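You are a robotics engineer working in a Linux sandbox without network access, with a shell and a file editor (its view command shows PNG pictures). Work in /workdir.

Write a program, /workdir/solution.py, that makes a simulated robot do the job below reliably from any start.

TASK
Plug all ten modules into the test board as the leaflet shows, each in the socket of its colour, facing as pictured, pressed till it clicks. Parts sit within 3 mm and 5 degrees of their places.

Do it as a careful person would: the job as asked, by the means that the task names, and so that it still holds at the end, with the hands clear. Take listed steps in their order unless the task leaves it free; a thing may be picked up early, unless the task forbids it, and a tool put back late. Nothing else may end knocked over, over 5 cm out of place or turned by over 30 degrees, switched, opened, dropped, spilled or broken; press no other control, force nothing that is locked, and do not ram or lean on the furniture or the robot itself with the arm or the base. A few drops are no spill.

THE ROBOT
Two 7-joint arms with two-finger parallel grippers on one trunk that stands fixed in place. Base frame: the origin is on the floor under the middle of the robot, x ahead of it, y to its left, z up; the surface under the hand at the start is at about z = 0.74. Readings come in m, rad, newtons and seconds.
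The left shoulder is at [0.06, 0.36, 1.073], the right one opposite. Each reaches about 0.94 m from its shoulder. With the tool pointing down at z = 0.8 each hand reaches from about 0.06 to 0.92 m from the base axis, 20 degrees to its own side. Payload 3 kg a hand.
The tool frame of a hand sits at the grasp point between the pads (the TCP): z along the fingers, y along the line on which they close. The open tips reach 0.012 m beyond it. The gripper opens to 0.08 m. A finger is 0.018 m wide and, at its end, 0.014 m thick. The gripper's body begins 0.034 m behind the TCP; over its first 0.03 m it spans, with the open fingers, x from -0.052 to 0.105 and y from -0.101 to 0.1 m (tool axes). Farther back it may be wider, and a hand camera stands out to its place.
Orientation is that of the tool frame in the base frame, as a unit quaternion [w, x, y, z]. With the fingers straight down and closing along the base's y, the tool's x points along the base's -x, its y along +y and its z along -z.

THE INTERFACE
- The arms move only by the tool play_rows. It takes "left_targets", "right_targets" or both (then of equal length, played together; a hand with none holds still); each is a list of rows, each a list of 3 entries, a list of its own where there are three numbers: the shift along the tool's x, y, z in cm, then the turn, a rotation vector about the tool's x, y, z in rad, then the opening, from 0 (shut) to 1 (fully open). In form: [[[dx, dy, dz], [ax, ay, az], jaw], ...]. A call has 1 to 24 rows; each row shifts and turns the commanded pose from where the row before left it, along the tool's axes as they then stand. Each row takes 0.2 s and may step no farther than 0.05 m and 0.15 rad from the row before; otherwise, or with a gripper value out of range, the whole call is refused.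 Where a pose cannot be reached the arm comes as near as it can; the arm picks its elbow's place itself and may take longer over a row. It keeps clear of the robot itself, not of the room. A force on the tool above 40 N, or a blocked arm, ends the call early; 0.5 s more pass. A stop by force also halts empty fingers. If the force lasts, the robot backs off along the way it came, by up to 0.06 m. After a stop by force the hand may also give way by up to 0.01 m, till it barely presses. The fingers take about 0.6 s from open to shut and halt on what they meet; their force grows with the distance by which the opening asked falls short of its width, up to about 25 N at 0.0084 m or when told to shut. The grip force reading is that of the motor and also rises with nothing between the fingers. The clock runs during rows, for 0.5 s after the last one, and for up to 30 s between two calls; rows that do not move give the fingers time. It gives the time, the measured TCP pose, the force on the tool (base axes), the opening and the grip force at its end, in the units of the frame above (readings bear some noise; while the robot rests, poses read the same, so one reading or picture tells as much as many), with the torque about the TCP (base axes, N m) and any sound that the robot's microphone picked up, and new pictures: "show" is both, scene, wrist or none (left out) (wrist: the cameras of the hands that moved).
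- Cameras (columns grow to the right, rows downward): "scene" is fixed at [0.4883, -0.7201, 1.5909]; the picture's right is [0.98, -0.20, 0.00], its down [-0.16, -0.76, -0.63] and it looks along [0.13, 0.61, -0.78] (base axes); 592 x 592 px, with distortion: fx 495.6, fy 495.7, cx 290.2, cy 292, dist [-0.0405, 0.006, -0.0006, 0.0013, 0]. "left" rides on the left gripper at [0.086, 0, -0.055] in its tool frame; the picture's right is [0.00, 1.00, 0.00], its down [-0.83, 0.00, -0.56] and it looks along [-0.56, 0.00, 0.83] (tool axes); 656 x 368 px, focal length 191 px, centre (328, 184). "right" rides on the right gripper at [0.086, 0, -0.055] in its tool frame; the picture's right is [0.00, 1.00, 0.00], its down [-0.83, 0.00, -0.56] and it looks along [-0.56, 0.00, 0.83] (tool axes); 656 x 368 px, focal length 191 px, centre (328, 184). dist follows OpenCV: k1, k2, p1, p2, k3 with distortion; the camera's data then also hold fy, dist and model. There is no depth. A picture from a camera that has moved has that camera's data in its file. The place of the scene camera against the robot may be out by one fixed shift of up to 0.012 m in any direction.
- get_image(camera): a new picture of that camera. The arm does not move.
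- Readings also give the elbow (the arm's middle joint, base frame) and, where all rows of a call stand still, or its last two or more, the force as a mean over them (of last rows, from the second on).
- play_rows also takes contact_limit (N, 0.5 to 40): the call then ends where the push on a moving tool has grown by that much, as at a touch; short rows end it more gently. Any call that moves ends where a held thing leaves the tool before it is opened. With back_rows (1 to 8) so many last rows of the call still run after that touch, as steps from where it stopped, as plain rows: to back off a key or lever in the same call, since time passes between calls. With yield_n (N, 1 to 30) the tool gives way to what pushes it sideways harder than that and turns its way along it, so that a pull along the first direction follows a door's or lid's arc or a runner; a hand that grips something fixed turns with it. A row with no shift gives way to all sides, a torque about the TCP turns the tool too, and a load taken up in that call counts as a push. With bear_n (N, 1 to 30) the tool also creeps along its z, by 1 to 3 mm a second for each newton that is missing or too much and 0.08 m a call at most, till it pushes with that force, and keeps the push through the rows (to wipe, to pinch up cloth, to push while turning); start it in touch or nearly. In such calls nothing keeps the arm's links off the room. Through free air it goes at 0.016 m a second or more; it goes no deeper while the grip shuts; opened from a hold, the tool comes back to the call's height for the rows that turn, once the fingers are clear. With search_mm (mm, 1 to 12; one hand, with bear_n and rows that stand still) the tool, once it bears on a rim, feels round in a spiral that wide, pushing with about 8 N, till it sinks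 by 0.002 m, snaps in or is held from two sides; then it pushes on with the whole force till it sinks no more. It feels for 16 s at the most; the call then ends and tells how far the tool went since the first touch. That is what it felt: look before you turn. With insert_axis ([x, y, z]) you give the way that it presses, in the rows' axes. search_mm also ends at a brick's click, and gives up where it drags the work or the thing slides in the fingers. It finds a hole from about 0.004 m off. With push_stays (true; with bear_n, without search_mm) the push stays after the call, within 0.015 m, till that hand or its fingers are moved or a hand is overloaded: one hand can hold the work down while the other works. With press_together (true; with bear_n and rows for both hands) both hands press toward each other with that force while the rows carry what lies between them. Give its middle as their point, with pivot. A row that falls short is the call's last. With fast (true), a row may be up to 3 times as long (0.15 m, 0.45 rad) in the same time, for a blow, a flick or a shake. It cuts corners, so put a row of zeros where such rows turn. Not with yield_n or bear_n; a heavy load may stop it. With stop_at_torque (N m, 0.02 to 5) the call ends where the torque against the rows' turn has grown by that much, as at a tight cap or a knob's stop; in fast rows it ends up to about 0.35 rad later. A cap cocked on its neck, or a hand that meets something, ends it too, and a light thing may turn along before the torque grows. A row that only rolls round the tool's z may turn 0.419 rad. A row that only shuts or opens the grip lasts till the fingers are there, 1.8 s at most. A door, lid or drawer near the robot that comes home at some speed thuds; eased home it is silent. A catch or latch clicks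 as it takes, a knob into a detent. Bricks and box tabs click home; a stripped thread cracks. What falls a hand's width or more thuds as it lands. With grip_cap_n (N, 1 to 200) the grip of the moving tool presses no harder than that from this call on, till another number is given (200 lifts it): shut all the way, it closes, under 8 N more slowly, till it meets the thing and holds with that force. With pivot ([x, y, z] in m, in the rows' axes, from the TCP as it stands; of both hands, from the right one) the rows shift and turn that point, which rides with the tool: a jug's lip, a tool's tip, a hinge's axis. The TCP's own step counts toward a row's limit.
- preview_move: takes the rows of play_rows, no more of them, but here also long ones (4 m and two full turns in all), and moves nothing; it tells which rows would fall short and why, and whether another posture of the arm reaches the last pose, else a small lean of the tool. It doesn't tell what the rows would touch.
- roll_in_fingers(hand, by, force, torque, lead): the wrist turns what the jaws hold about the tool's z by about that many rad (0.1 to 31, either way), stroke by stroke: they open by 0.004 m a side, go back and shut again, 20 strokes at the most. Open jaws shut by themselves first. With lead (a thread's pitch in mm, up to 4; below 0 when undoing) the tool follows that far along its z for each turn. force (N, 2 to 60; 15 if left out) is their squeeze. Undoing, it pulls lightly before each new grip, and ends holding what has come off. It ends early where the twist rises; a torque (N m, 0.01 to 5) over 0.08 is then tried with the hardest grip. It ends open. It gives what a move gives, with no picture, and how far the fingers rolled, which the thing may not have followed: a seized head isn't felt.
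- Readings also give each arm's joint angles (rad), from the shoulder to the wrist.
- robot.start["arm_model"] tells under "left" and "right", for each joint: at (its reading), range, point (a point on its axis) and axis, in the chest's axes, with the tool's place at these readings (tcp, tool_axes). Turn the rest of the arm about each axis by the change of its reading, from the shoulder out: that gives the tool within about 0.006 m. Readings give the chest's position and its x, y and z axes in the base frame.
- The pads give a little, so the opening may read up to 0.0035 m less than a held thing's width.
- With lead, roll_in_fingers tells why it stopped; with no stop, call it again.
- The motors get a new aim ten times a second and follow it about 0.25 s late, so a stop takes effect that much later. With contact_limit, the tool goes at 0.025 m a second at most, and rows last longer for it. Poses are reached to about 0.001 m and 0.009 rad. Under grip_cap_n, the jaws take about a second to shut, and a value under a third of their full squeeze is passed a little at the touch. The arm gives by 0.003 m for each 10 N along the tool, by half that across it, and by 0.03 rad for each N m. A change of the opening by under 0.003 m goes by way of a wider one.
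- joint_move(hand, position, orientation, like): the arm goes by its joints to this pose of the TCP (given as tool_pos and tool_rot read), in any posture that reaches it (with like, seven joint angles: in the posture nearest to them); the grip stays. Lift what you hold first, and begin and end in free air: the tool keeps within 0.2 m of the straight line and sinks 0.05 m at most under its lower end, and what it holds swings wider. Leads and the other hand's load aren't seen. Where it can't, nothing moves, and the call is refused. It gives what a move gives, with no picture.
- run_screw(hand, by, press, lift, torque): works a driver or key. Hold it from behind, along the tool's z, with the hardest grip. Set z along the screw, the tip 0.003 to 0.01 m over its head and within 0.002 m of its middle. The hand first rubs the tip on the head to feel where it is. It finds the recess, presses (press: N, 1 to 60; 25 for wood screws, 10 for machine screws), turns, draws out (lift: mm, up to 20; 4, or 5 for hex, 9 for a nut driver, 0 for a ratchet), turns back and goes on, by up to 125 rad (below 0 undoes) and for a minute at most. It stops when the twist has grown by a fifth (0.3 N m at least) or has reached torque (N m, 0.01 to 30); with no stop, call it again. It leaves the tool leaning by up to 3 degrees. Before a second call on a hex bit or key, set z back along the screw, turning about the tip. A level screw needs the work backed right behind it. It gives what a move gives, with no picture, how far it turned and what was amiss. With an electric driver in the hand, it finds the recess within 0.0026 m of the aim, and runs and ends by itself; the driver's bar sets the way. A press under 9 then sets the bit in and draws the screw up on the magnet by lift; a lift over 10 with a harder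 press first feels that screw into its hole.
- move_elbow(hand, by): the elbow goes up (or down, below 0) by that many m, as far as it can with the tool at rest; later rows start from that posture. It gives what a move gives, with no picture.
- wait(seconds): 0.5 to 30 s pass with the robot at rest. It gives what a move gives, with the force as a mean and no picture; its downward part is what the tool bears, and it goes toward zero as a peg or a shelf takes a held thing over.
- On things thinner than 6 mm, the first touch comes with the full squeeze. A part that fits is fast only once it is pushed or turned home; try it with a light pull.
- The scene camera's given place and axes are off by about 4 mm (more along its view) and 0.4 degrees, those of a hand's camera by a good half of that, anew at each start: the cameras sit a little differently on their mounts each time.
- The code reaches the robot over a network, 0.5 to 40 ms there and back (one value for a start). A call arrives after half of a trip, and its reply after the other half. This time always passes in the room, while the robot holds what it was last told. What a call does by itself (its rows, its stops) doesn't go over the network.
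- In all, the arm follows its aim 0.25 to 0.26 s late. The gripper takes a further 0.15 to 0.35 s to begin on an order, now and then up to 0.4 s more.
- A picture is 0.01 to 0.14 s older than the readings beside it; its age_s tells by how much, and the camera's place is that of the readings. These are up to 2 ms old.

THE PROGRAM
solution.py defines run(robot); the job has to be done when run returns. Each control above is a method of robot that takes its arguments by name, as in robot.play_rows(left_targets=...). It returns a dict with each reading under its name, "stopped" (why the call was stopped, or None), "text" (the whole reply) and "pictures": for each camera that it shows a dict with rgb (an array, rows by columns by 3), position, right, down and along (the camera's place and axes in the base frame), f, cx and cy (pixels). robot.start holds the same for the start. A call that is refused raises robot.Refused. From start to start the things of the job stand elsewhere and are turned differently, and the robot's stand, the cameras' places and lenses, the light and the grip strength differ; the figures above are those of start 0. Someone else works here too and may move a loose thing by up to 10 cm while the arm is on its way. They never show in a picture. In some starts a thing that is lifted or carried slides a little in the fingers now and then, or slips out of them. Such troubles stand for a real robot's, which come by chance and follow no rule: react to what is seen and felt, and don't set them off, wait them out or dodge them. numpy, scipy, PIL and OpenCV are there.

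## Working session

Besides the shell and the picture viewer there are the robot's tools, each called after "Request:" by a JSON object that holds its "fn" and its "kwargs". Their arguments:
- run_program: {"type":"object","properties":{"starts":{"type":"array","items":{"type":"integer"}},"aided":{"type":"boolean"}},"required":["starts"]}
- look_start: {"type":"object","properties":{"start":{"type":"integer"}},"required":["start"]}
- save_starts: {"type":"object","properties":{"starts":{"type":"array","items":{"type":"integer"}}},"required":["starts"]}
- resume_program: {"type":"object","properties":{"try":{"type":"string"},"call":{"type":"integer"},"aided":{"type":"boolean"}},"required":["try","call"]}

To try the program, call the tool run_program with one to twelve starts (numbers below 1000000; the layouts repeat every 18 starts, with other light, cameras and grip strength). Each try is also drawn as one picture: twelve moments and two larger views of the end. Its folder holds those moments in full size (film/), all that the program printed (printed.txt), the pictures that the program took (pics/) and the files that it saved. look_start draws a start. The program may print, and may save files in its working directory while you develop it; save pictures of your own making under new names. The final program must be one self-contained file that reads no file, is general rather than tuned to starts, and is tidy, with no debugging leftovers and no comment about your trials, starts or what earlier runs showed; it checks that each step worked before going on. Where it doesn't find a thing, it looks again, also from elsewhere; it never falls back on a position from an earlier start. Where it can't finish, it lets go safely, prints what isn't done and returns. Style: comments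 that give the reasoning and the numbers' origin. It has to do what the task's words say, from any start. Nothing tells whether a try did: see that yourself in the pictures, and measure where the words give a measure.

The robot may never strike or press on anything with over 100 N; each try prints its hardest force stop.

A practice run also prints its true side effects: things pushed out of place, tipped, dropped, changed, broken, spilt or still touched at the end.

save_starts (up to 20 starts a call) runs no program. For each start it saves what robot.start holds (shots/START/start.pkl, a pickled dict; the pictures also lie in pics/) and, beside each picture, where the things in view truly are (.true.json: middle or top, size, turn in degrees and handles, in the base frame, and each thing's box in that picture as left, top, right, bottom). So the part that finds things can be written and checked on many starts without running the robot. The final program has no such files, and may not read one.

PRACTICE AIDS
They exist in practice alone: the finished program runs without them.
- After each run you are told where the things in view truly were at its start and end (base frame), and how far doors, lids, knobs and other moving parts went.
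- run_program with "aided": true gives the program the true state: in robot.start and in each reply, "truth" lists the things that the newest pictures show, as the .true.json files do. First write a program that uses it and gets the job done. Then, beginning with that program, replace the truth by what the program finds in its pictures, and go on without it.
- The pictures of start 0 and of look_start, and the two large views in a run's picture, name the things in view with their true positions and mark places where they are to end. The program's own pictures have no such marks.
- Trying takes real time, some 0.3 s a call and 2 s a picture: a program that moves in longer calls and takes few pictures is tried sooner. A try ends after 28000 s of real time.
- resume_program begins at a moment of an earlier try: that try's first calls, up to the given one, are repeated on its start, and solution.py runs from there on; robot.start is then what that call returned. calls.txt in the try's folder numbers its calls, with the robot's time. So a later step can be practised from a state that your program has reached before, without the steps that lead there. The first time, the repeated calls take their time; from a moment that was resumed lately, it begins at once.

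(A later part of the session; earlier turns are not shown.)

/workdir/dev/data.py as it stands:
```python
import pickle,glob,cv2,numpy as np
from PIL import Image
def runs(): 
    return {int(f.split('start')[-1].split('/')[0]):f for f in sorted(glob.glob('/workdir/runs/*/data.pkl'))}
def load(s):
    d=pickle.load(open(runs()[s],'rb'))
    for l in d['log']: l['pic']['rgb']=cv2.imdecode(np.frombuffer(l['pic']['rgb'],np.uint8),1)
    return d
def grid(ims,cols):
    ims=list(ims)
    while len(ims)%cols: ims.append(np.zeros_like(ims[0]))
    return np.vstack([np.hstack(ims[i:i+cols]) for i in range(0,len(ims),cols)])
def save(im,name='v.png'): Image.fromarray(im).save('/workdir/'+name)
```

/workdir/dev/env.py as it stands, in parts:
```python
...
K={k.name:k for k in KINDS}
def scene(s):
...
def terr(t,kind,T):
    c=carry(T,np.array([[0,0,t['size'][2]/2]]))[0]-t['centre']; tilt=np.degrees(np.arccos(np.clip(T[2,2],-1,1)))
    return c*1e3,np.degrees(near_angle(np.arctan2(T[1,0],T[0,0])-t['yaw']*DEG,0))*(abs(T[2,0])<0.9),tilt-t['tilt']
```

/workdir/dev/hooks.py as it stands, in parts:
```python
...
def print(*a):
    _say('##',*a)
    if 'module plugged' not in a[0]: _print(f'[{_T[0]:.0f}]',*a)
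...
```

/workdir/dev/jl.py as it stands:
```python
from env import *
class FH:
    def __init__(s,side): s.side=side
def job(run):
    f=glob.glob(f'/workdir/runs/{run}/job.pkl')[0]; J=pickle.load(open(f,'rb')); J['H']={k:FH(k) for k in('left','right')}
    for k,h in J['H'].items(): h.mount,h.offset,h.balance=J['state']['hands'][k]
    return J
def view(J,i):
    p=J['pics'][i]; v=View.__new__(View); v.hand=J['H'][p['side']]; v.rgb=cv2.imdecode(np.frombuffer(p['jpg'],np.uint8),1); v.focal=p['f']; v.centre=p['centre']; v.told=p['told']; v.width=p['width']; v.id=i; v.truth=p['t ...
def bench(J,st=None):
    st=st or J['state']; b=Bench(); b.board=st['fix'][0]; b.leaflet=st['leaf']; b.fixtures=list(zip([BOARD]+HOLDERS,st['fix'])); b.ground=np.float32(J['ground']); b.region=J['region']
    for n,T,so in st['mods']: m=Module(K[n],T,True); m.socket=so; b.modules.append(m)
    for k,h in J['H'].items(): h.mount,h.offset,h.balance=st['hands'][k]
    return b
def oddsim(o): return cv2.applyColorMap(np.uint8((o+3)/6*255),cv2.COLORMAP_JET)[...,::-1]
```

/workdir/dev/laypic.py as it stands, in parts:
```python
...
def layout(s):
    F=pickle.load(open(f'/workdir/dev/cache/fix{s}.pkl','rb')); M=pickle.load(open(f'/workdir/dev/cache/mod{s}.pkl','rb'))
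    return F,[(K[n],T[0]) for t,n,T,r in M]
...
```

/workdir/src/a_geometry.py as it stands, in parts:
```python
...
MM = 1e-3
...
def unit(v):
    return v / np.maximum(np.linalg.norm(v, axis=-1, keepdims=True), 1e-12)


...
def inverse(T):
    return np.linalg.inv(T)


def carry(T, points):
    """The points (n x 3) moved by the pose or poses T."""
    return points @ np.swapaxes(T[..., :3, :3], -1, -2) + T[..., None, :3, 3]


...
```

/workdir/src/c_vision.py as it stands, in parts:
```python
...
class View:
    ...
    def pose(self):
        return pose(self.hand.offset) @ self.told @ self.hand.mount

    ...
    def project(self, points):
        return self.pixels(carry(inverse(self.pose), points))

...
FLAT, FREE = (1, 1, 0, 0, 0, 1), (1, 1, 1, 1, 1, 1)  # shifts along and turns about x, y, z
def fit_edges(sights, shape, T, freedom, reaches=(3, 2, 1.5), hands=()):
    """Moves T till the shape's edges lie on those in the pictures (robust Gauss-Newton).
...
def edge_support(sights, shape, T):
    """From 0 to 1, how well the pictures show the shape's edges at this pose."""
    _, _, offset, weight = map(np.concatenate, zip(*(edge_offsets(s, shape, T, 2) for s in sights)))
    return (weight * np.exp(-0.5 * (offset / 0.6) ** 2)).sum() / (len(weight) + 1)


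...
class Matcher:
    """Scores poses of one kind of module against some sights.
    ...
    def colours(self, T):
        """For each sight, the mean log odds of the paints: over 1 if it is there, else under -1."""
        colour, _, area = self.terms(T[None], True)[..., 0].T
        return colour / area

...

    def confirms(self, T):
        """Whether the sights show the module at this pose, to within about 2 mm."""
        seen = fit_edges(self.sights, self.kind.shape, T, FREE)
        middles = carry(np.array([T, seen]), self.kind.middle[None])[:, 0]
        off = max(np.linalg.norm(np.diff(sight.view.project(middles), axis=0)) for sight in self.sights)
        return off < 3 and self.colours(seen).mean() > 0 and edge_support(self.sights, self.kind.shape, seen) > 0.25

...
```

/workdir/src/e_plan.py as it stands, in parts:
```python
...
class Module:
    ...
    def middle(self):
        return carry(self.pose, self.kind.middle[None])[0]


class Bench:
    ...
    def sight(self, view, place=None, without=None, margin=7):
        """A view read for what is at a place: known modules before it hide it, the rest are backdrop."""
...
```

View /workdir/v.png

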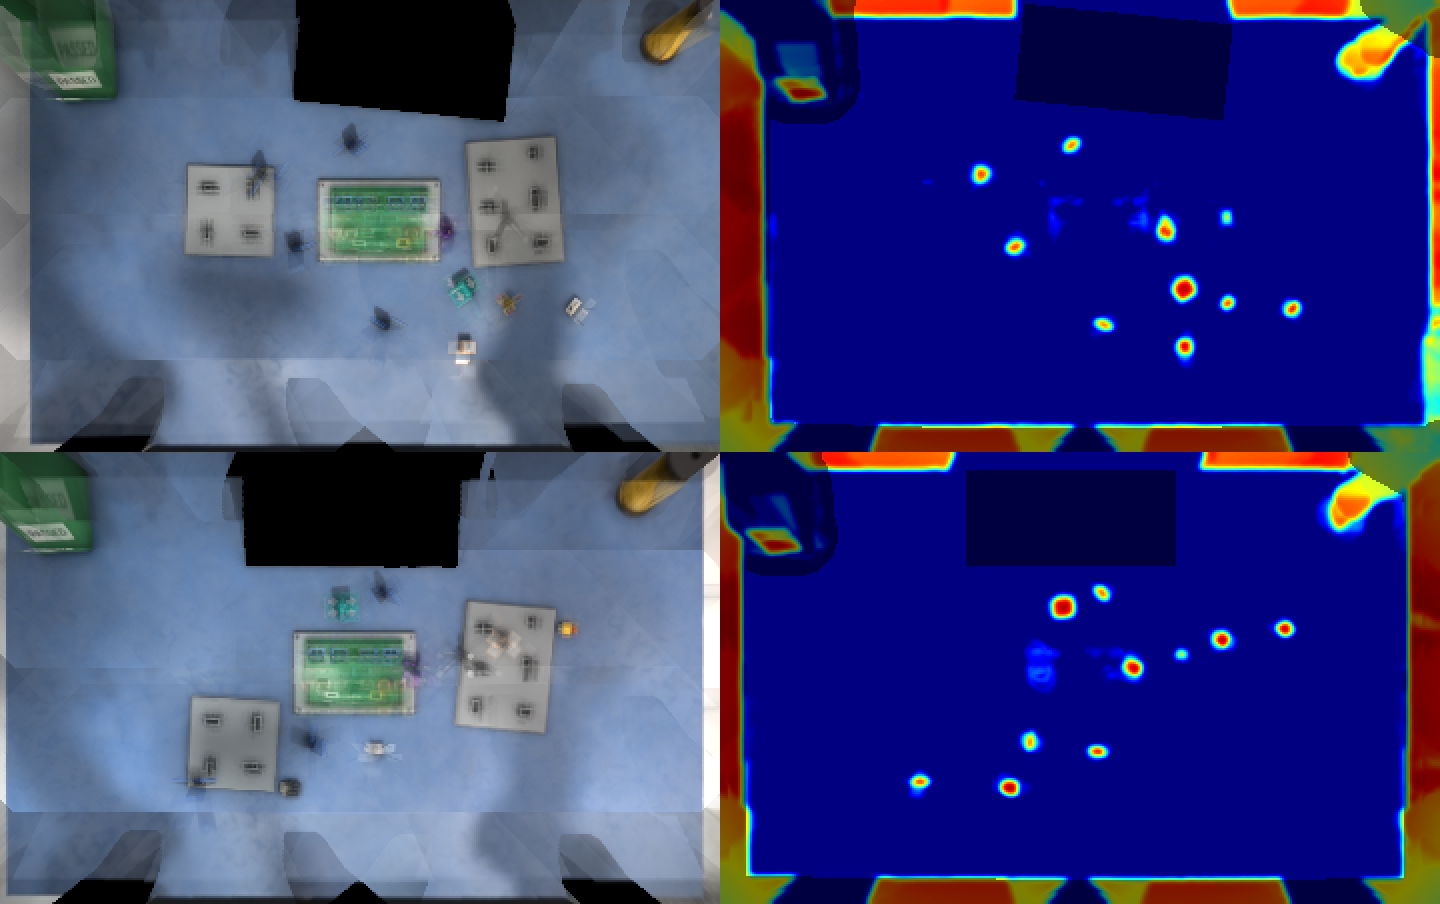

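```bash
cd /workdir/dev; cat tmod.py | cut -c1-300; cat > yel.py <<'E'
from env import *
from laypic import lays
ims=[]
name=sys.argv[1]
for s in map(int,sys.argv[2:]):
    d=scene(s); M=pickle.load(open(f'cache/mod{s}.pkl','rb'))
    for (t,k,vs) in d['mods']:
        if k.name!=name: continue
        T=[m[2][0] for m in M if m[0]['centre']==t['centre']][0]
        for v in vs[:4]:
            uv=v.project(carry(T,k.shape.corners)); c=(uv.min(0)+uv.max(0))/2; h=32; n=230
            kk=n/(2*h); Mx=np.array([[kk,0,n/2-kk*c[0]],[0,kk,n/2-kk*c[1]]])
            im=(np.clip((cv2.warpAffine(v.rgb,Mx,(n,n),flags=cv2.INTER_CUBIC)/255.)**0.7*1.2,0,1)*255).astype(np.uint8)
            e=unit((inverse(T)@v.pose)[:3,3]-k.middle)
            cv2.putText(im,f"{s} {np.round(e,1).tolist()} y{terr(t,k,T)[1]:.0f}",(3,14),0,0.42,(255,255,0)); ims.append(im)
        break
save(grid(ims,6))
E
python yel.py yellow 120 122 125 111 112 113 114 116
```

```text
from env import *
for s in map(int,sys.argv[1:]):
    d=scene(s); out=[]
    for t,kind,vs in d['mods']:
        t0=time.time(); S=[Sight(v,d['fix'],d['leaf']) for v in vs]; near=np.array(t['centre'])+DICE.normal(size=3)*0.005; res={}
        for k in KINDS:
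            M=Matcher(k,S); T=M.search(near); tm=M.terms(T[None],True)[...,0]; res[k.name]=(tm[:,:2].sum(1).mean(),tm,T)
            if k is kind: T,sure=M.facing(T); T1=T; tm1=tm; ex=[round(M.dot_contrast(T@pose(rotation=turn(Z*i*np.pi/2))),3) for i in range(4)] if k.name=='beige' else ''
        c,y,tl=terr(t,kind,T1); o=sorted(res,key=lambda k:-res[k][0]); bad=np.linalg.norm(c)>2.5 or abs(y)>4 or abs(tl)>4 or o[0]!=kind.name
        print('!!' if bad else '  ',s,f'{kind.name:6} tilt {t["tilt"]:3} c {c.round(1)} y {y:.1f} t {tl:.1f} {"sure" if sure else "doubt"}',[(k,int(res[k][0])) for k in o[:2]],'col',(tm1[:,0]/tm1[:,2]).round(1),'sup',round(edge_support(S,kind.shape,T1),2),np.array(ex),round(time.time()-t0,1),flush=T
        out.append((t,kind.name,T1[None],res))
    pickle.dump(out,open(f'cache/mod{s}.pkl','wb'))
```

View /workdir/v.png

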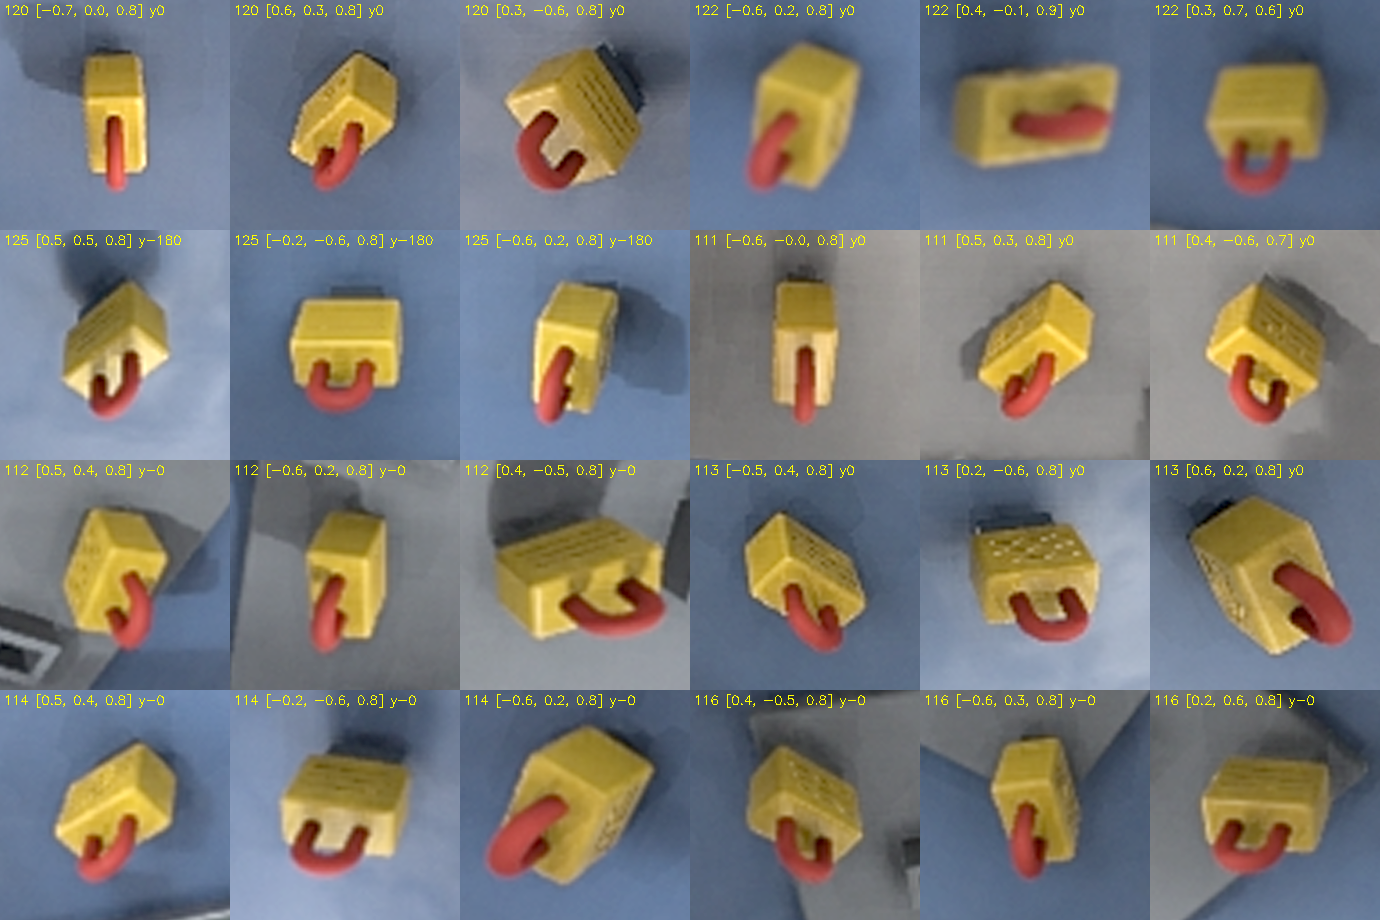

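```bash
cd /workdir/dev; cat > off.py <<'E'
from env import *
for s in sorted(runs()):
    f=f'cache/fix{s}.pkl'
    if not os.path.exists(f): continue
    F=pickle.load(open(f,'rb')); M=pickle.load(open(f'cache/mod{s}.pkl','rb'))
    e=np.array([terr(t,K[n],T[0])[0] for t,n,T,r in M]); y=np.array([t['centre'][1] for t,n,T,r in M])
    print(s,[(h['offset']*1e3).round(1).tolist() for h in F['hands'].values()],[(h['mount'][:3,3]*1e3).round(1).tolist() for h in F['hands'].values()],'L',np.median(e[y>0],0).round(1),'R',np.median(e[y<0],0).round(1))
E
python off.py 2>/dev/null; grep "shows" ../runs/013_start2/log.txt | head -2; cat ../runs/013_start12/pics/006_left.json | head -c 900; ls ../runs/013_start12/pics | sed -n 7,16p; head -30 ../runs/013_start12/calls.txt
```

```text
108 [[-0.6, 0.4, 1.0], [0.6, -0.4, 0.2]] [[0.5, -1.5, 0.3], [-0.0, 0.0, 3.1]] L [-0.   0.9 -0.3] R [-0.3  0.7 -0.1]
109 [[-0.1, -0.6, -0.5], [0.1, 0.6, 0.9]] [[-0.1, -0.1, -1.7], [0.8, -1.1, -0.1]] L [-0.5 -0.4 -0.2] R [-0.7 -0.2 -0.3]
110 [[-0.5, 0.2, 0.7], [0.5, -0.2, 0.2]] [[-0.2, -2.0, -2.8], [-0.2, -0.0, 1.3]] L [-0.2  0.4  0.2] R [0.2 0.7 0.1]
111 [[0.0, 0.6, -0.1], [-0.0, -0.6, 0.4]] [[-0.6, -0.8, -0.1], [1.1, -3.4, 0.4]] L [ 0.2  0.2 -0.3] R [ 0.7  0.2 -0.2]
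112 [[-0.6, 0.1, 0.4], [0.6, -0.1, 0.1]] [[1.5, 1.7, -3.0], [0.3, -1.8, -4.4]] L [ 0.3  0.3 -0.6] R [ 0.1  0.5 -0.3]
113 [[-0.0, -0.8, -0.0], [0.0, 0.8, 0.4]] [[-1.2, 1.1, 1.4], [-0.0, -0.2, 3.2]] L [-0.2 -0.5 -0.2] R [-0.6  0.3 -0.1]
114 [[-0.3, 0.5, 0.7], [0.3, -0.5, -0.4]] [[1.1, -3.0, 2.5], [-0.5, -0.1, -8.5]] L [ 0.3  0.4 -0.2] R [ 0.4  0.7 -0.3]
116 [[0.0, 0.5, -0.5], [-0.0, -0.5, 0.6]] [[-0.1, 2.5, 0.6], [-0.8, 0.2, 1.2]] L [ 0.3  0.2 -0.2] R [0.5 0.2 0.1]
117 [[-0.2, -0.5, 0.3], [0.2, 0.5, 0.3]] [[-1.5, -0.2, 0.1], [-0.8, 3.9, 5.1]] L [-0.4 -0.2 -0.3] R [-0.2  0.3 -0.1]
118 [[0.2, -0.6, -0.3], [-0.2, 0.6, 0.8]] [[0.8, 1.6, -1.0], [0.7, -0.3, -1.9]] L [-0.3 -0.4 -0.3] R [-0.3 -0.5 -0. ]
119 [[-0.6, -0.3, 0.4], [0.6, 0.3, 0.4]] [[-1.3, -2.6, -0.8], [1.5, 0.7, -2.3]] L [-0.7  0.5 -0. ] R [-0.7  0.3  0.1]
120 [[-0.0, -0.6, -0.0], [0.0, 0.6, 0.5]] [[-1.8, 0.3, 2.0], [-1.1, -3.6, -2.9]] L [-1.2 -0.7 -0.1] R [-0.3 -0.4 -0. ]
121 [[-0.7, -0.1, 0.2], [0.7, 0.1, 0.6]] [[-1.9, 0.4, 5.2], [-0.8, 1.1, 3.5]] L [-0.5  0.8 -0.2] R [-0.5  0.3 -0.2]
122 [[0.2, -0.7, 0.7], [-0.2, 0.7, 0.4]] [[0.2, 1.0, -1.3], [0.4, 2.1, 0.4]] L [-0.5 -0.8 -0.5] R [-0.7 -0.6 -0.1]
123 [[0.6, 0.1, 0.3], [-0.6, -0.1, 1.0]] [[2.6, 0.1, -2.2], [0.2, 0.0, -0.4]] L [ 0.4 -0.4 -0.1] R [ 0.5 -0.4 -0.1]
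124 [[0.2, 0.8, 0.1], [-0.2, -0.8, 0.2]] [[1.4, 0.0, 1.9], [0.2, -1.5, 3.3]] L [ 0.2  0.6 -0.2] R [ 0.8  0.1 -0. ]
125 [[-0.6, -0.1, -0.2], [0.6, 0.1, 0.9]] [[0.4, -1.0, -0.4], [-0.8, -1.6, -0.4]] L [-0.5  0.3 -0.2] R [-0.1  0.4  0.2]
126 [[0.0, -0.5, 0.1], [-0.0, 0.5, 0.8]] [[1.4, 1.3, -3.0], [-0.4, -0.9, -1.1]] L [-0.5 -0.4 -0. ] R [-0.6 -0.4 -0.1]
127 [[0.6, -0.4, -0.3], [-0.6, 0.4, 0.2]] [[-0.6, 0.9, 1.7], [-0.9, 2.4, -0.5]] L [ 0.  -0.6 -0.2] R [-0.2 -0.8 -0.1]
133 [[-0.1, -0.6, -0.1], [0.1, 0.6, 0.4]] [[-2.8, 0.4, -1.1], [0.2, 1.5, 4.8]] L [-0.9 -0.3 -0.4] R [-0.4 -0.4 -0.2]
142 [[-0.8, 0.1, 0.7], [0.8, -0.1, 1.2]] [[-1.0, 2.0, 3.9], [-0.1, 0.3, -0.4]] L [-0.8  0.8 -0.1] R [-0.1  0.7  0.1]
[ 124.8] shows True [0.53, 0.5, 0.51] board [0.6602, 0.009, 0.74] [[0.4, -0.7, 0.1], [-0.4, 0.7, -0.1]]
[ 591.4] shows True [0.54, 0.48, 0.5] board [0.6602, 0.009, 0.74] [[0.4, -0.7, 0.1], [-0.4, 0.7, -0.1]]
{"position": [0.4194, 0.3992, 0.9699], "right": [0.001, 1.0, 0.0002], "down": [0.827, -0.001, 0.5621], "along": [0.5621, -0.0004, -0.827], "f": 191.3, "cx": 328.0, "cy": 184.0, "age_s": 0.083}006_left.json
006_left.png
009_left.json
009_left.png
013_left.json
013_left.png
016_left.json
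016_left.png
021_left.json
021_left.png
1 0.1 s preview_move
2 2.6 s play_rows
3 2.6 s preview_move
4 6.4 s play_rows
5 6.4 s get_image
6 6.5 s preview_move
7 10.0 s play_rows
8 10.0 s get_image
9 10.1 s preview_move
10 13.6 s play_rows
11 13.6 s get_image
12 13.6 s preview_move
13 17.2 s play_rows
14 17.2 s get_image
15 17.2 s preview_move
16 22.6 s play_rows
17 25.9 s play_rows
18 25.9 s get_image
19 25.9 s preview_move
20 29.5 s play_rows
21 29.5 s get_image
22 29.5 s preview_move
23 33.2 s play_rows
24 33.3 s get_image
25 33.3 s preview_move
26 38.7 s play_rows
27 42.0 s play_rows
28 44.1 s joint_move
29 44.1 s preview_move
30 46.9 s play_rows
```

```bash
cd /workdir/dev; cat > tconf.py <<'E'
from jl import *
rng=np.random.default_rng(0); P=[];N=[]
def meas(m,T):
    seen=fit_edges(m.sights,m.kind.shape,T,FREE); mid=carry(np.array([T,seen]),m.kind.middle[None])[:,0]
    return max(np.linalg.norm(np.diff(s.view.project(mid),axis=0)) for s in m.sights),m.colours(seen).mean(),edge_support(m.sights,m.kind.shape,seen)
for run in sys.argv[1:]:
    J=job(run)
    for l in [l for l in J['log'] if l['tag']=='confirms']:
        b=bench(J,l['state']); k=K[l['kind']]; T=l['T']; mod=min(b.modules,key=lambda m:np.linalg.norm(m.pose-T))
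        m=Matcher(k,[b.sight(view(J,i),mod.middle,mod,margin=3) for i in l['pics']])
        p=meas(m,T); n=[]
        for d in (6,10,20,30):
            a=rng.uniform(0,6.3); n.append(meas(m,pose((d*MM*np.cos(a),d*MM*np.sin(a),0))@T))
        print(int(l['t']),k.name,'P' if mod.socket else ' ',np.round(p,2),'|',*[np.round(x,2) for x in n])
E
python tconf.py 013_start12 013_start2 | awk 'NR<=14 || NR>36'
```

```text
775 blue   [0.4  2.14 0.67] | [1.41 0.81 0.34] [ 1.43 -0.46  0.28] [ 2.18 -1.89  0.18] [ 1.09 -2.67  0.13]
1173 blue   [0.28 2.74 0.53] | [1.42 2.19 0.27] [1.06 1.8  0.22] [5.95 0.04 0.17] [ 1.6  -0.19  0.16]
1249 blue   [1.14 2.72 0.51] | [2.65 2.15 0.49] [1.28 0.76 0.28] [ 0.76 -1.22  0.22] [ 0.72 -1.07  0.37]
1339 blue   [0.59 2.25 0.63] | [1.38 1.87 0.53] [ 0.66 -2.45  0.13] [ 2.78 -2.99  0.06] [ 0.31 -2.13  0.01]
1373 blue P [1.7  0.15 0.59] | [ 2.06 -1.5   0.31] [ 2.16 -2.69  0.2 ] [ 1.21 -2.11  0.28] [ 1.36 -2.26  0.08]
1388 blue   [0.56 2.23 0.56] | [2.14 0.82 0.28] [1.73 0.6  0.29] [ 0.38 -1.37  0.28] [ 4.1  -2.9   0.13]
1423 blue P [ 0.64 -0.03  0.6 ] | [ 1.41 -0.91  0.34] [ 2.52 -1.56  0.32] [ 1.73 -1.52  0.17] [ 0.66 -2.22  0.21]
1513 blue   [1.4  0.22 0.6 ] | [ 0.76 -0.9   0.4 ] [ 1.82 -1.7   0.28] [ 0.97 -2.48  0.34] [ 2.24 -3.    0.23]
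1526 blue P [1.99 0.47 0.59] | [ 1.74 -1.39  0.36] [ 1.15 -0.59  0.34] [ 2.64 -2.16  0.2 ] [ 1.59 -2.89  0.39]
1550 blue   [0.29 2.33 0.57] | [ 2.23 -0.52  0.37] [ 1.37 -2.07  0.27] [ 1.16 -2.17  0.11] [ 0.9  -3.    0.13]
1590 blue P [1.39 0.89 0.74] | [ 1.33 -1.67  0.31] [ 1.47 -0.9   0.3 ] [ 2.61 -2.85  0.08] [ 4.3  -2.06  0.17]
1617 blue   [0.17 2.37 0.64] | [2.25 1.24 0.45] [1.69 0.23 0.22] [ 2.35 -2.06  0.13] [ 0.44 -2.34  0.  ]
1662 blue P [ 1.07 -1.26  0.35] | [ 1.65 -1.83  0.33] [ 0.68 -1.6   0.36] [ 1.54 -1.58  0.21] [ 1.61 -2.53  0.34]
1710 blue   [0.68 0.59 0.71] | [ 2.03 -1.22  0.38] [ 1.21 -2.49  0.13] [ 2.39 -2.59  0.24] [ 0.35 -2.15  0.09]
1518 blue   [0.11 2.2  0.66] | [2.53 1.03 0.46] [ 0.76 -1.39  0.3 ] [ 1.03 -2.66  0.11] [ 0.57 -2.98  0.01]
1563 blue P [ 0.98 -0.54  0.49] | [ 0.49 -2.64  0.31] [ 0.99 -1.7   0.38] [ 1.66 -2.55  0.1 ] [ 1.43 -2.98  0.1 ]
1736 blue   [0.46 0.09 0.61] | [ 3.62 -1.74  0.35] [ 0.5  -2.64  0.36] [ 1.35 -2.04  0.17] [ 0.49 -2.73  0.32]
1750 blue P [1.44 0.03 0.61] | [ 1.25 -1.55  0.39] [ 2.62 -2.36  0.2 ] [ 4.73 -1.81  0.48] [ 0.37 -2.93  0.26]
1762 blue   [0.32 2.17 0.66] | [1.93 0.4  0.27] [ 1.14 -0.29  0.25] [ 1.64 -1.96  0.17] [ 0.55 -1.52  0.15]
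1804 blue P [0.1  1.09 0.54] | [1.33 0.75 0.31] [ 1.27 -0.25  0.3 ] [ 1.08 -1.23  0.29] [ 0.41 -2.2   0.14]
1833 blue   [2.44 1.72 0.49] | [13.03 -0.93  0.31] [ 1.63 -1.24  0.15] [ 0.94 -2.83  0.01] [ 0.27 -0.96  0.01]
1943 blue   [0.96 2.16 0.54] | [0.59 1.45 0.43] [ 2.32 -2.39  0.18] [ 1.88 -2.45  0.16] [ 0.93 -2.24  0.05]
1975 blue P [2.73 0.32 0.43] | [ 3.83 -0.53  0.34] [ 1.06 -2.42  0.26] [ 0.93 -2.99  0.1 ] [ 2.89 -0.14  0.46]
```

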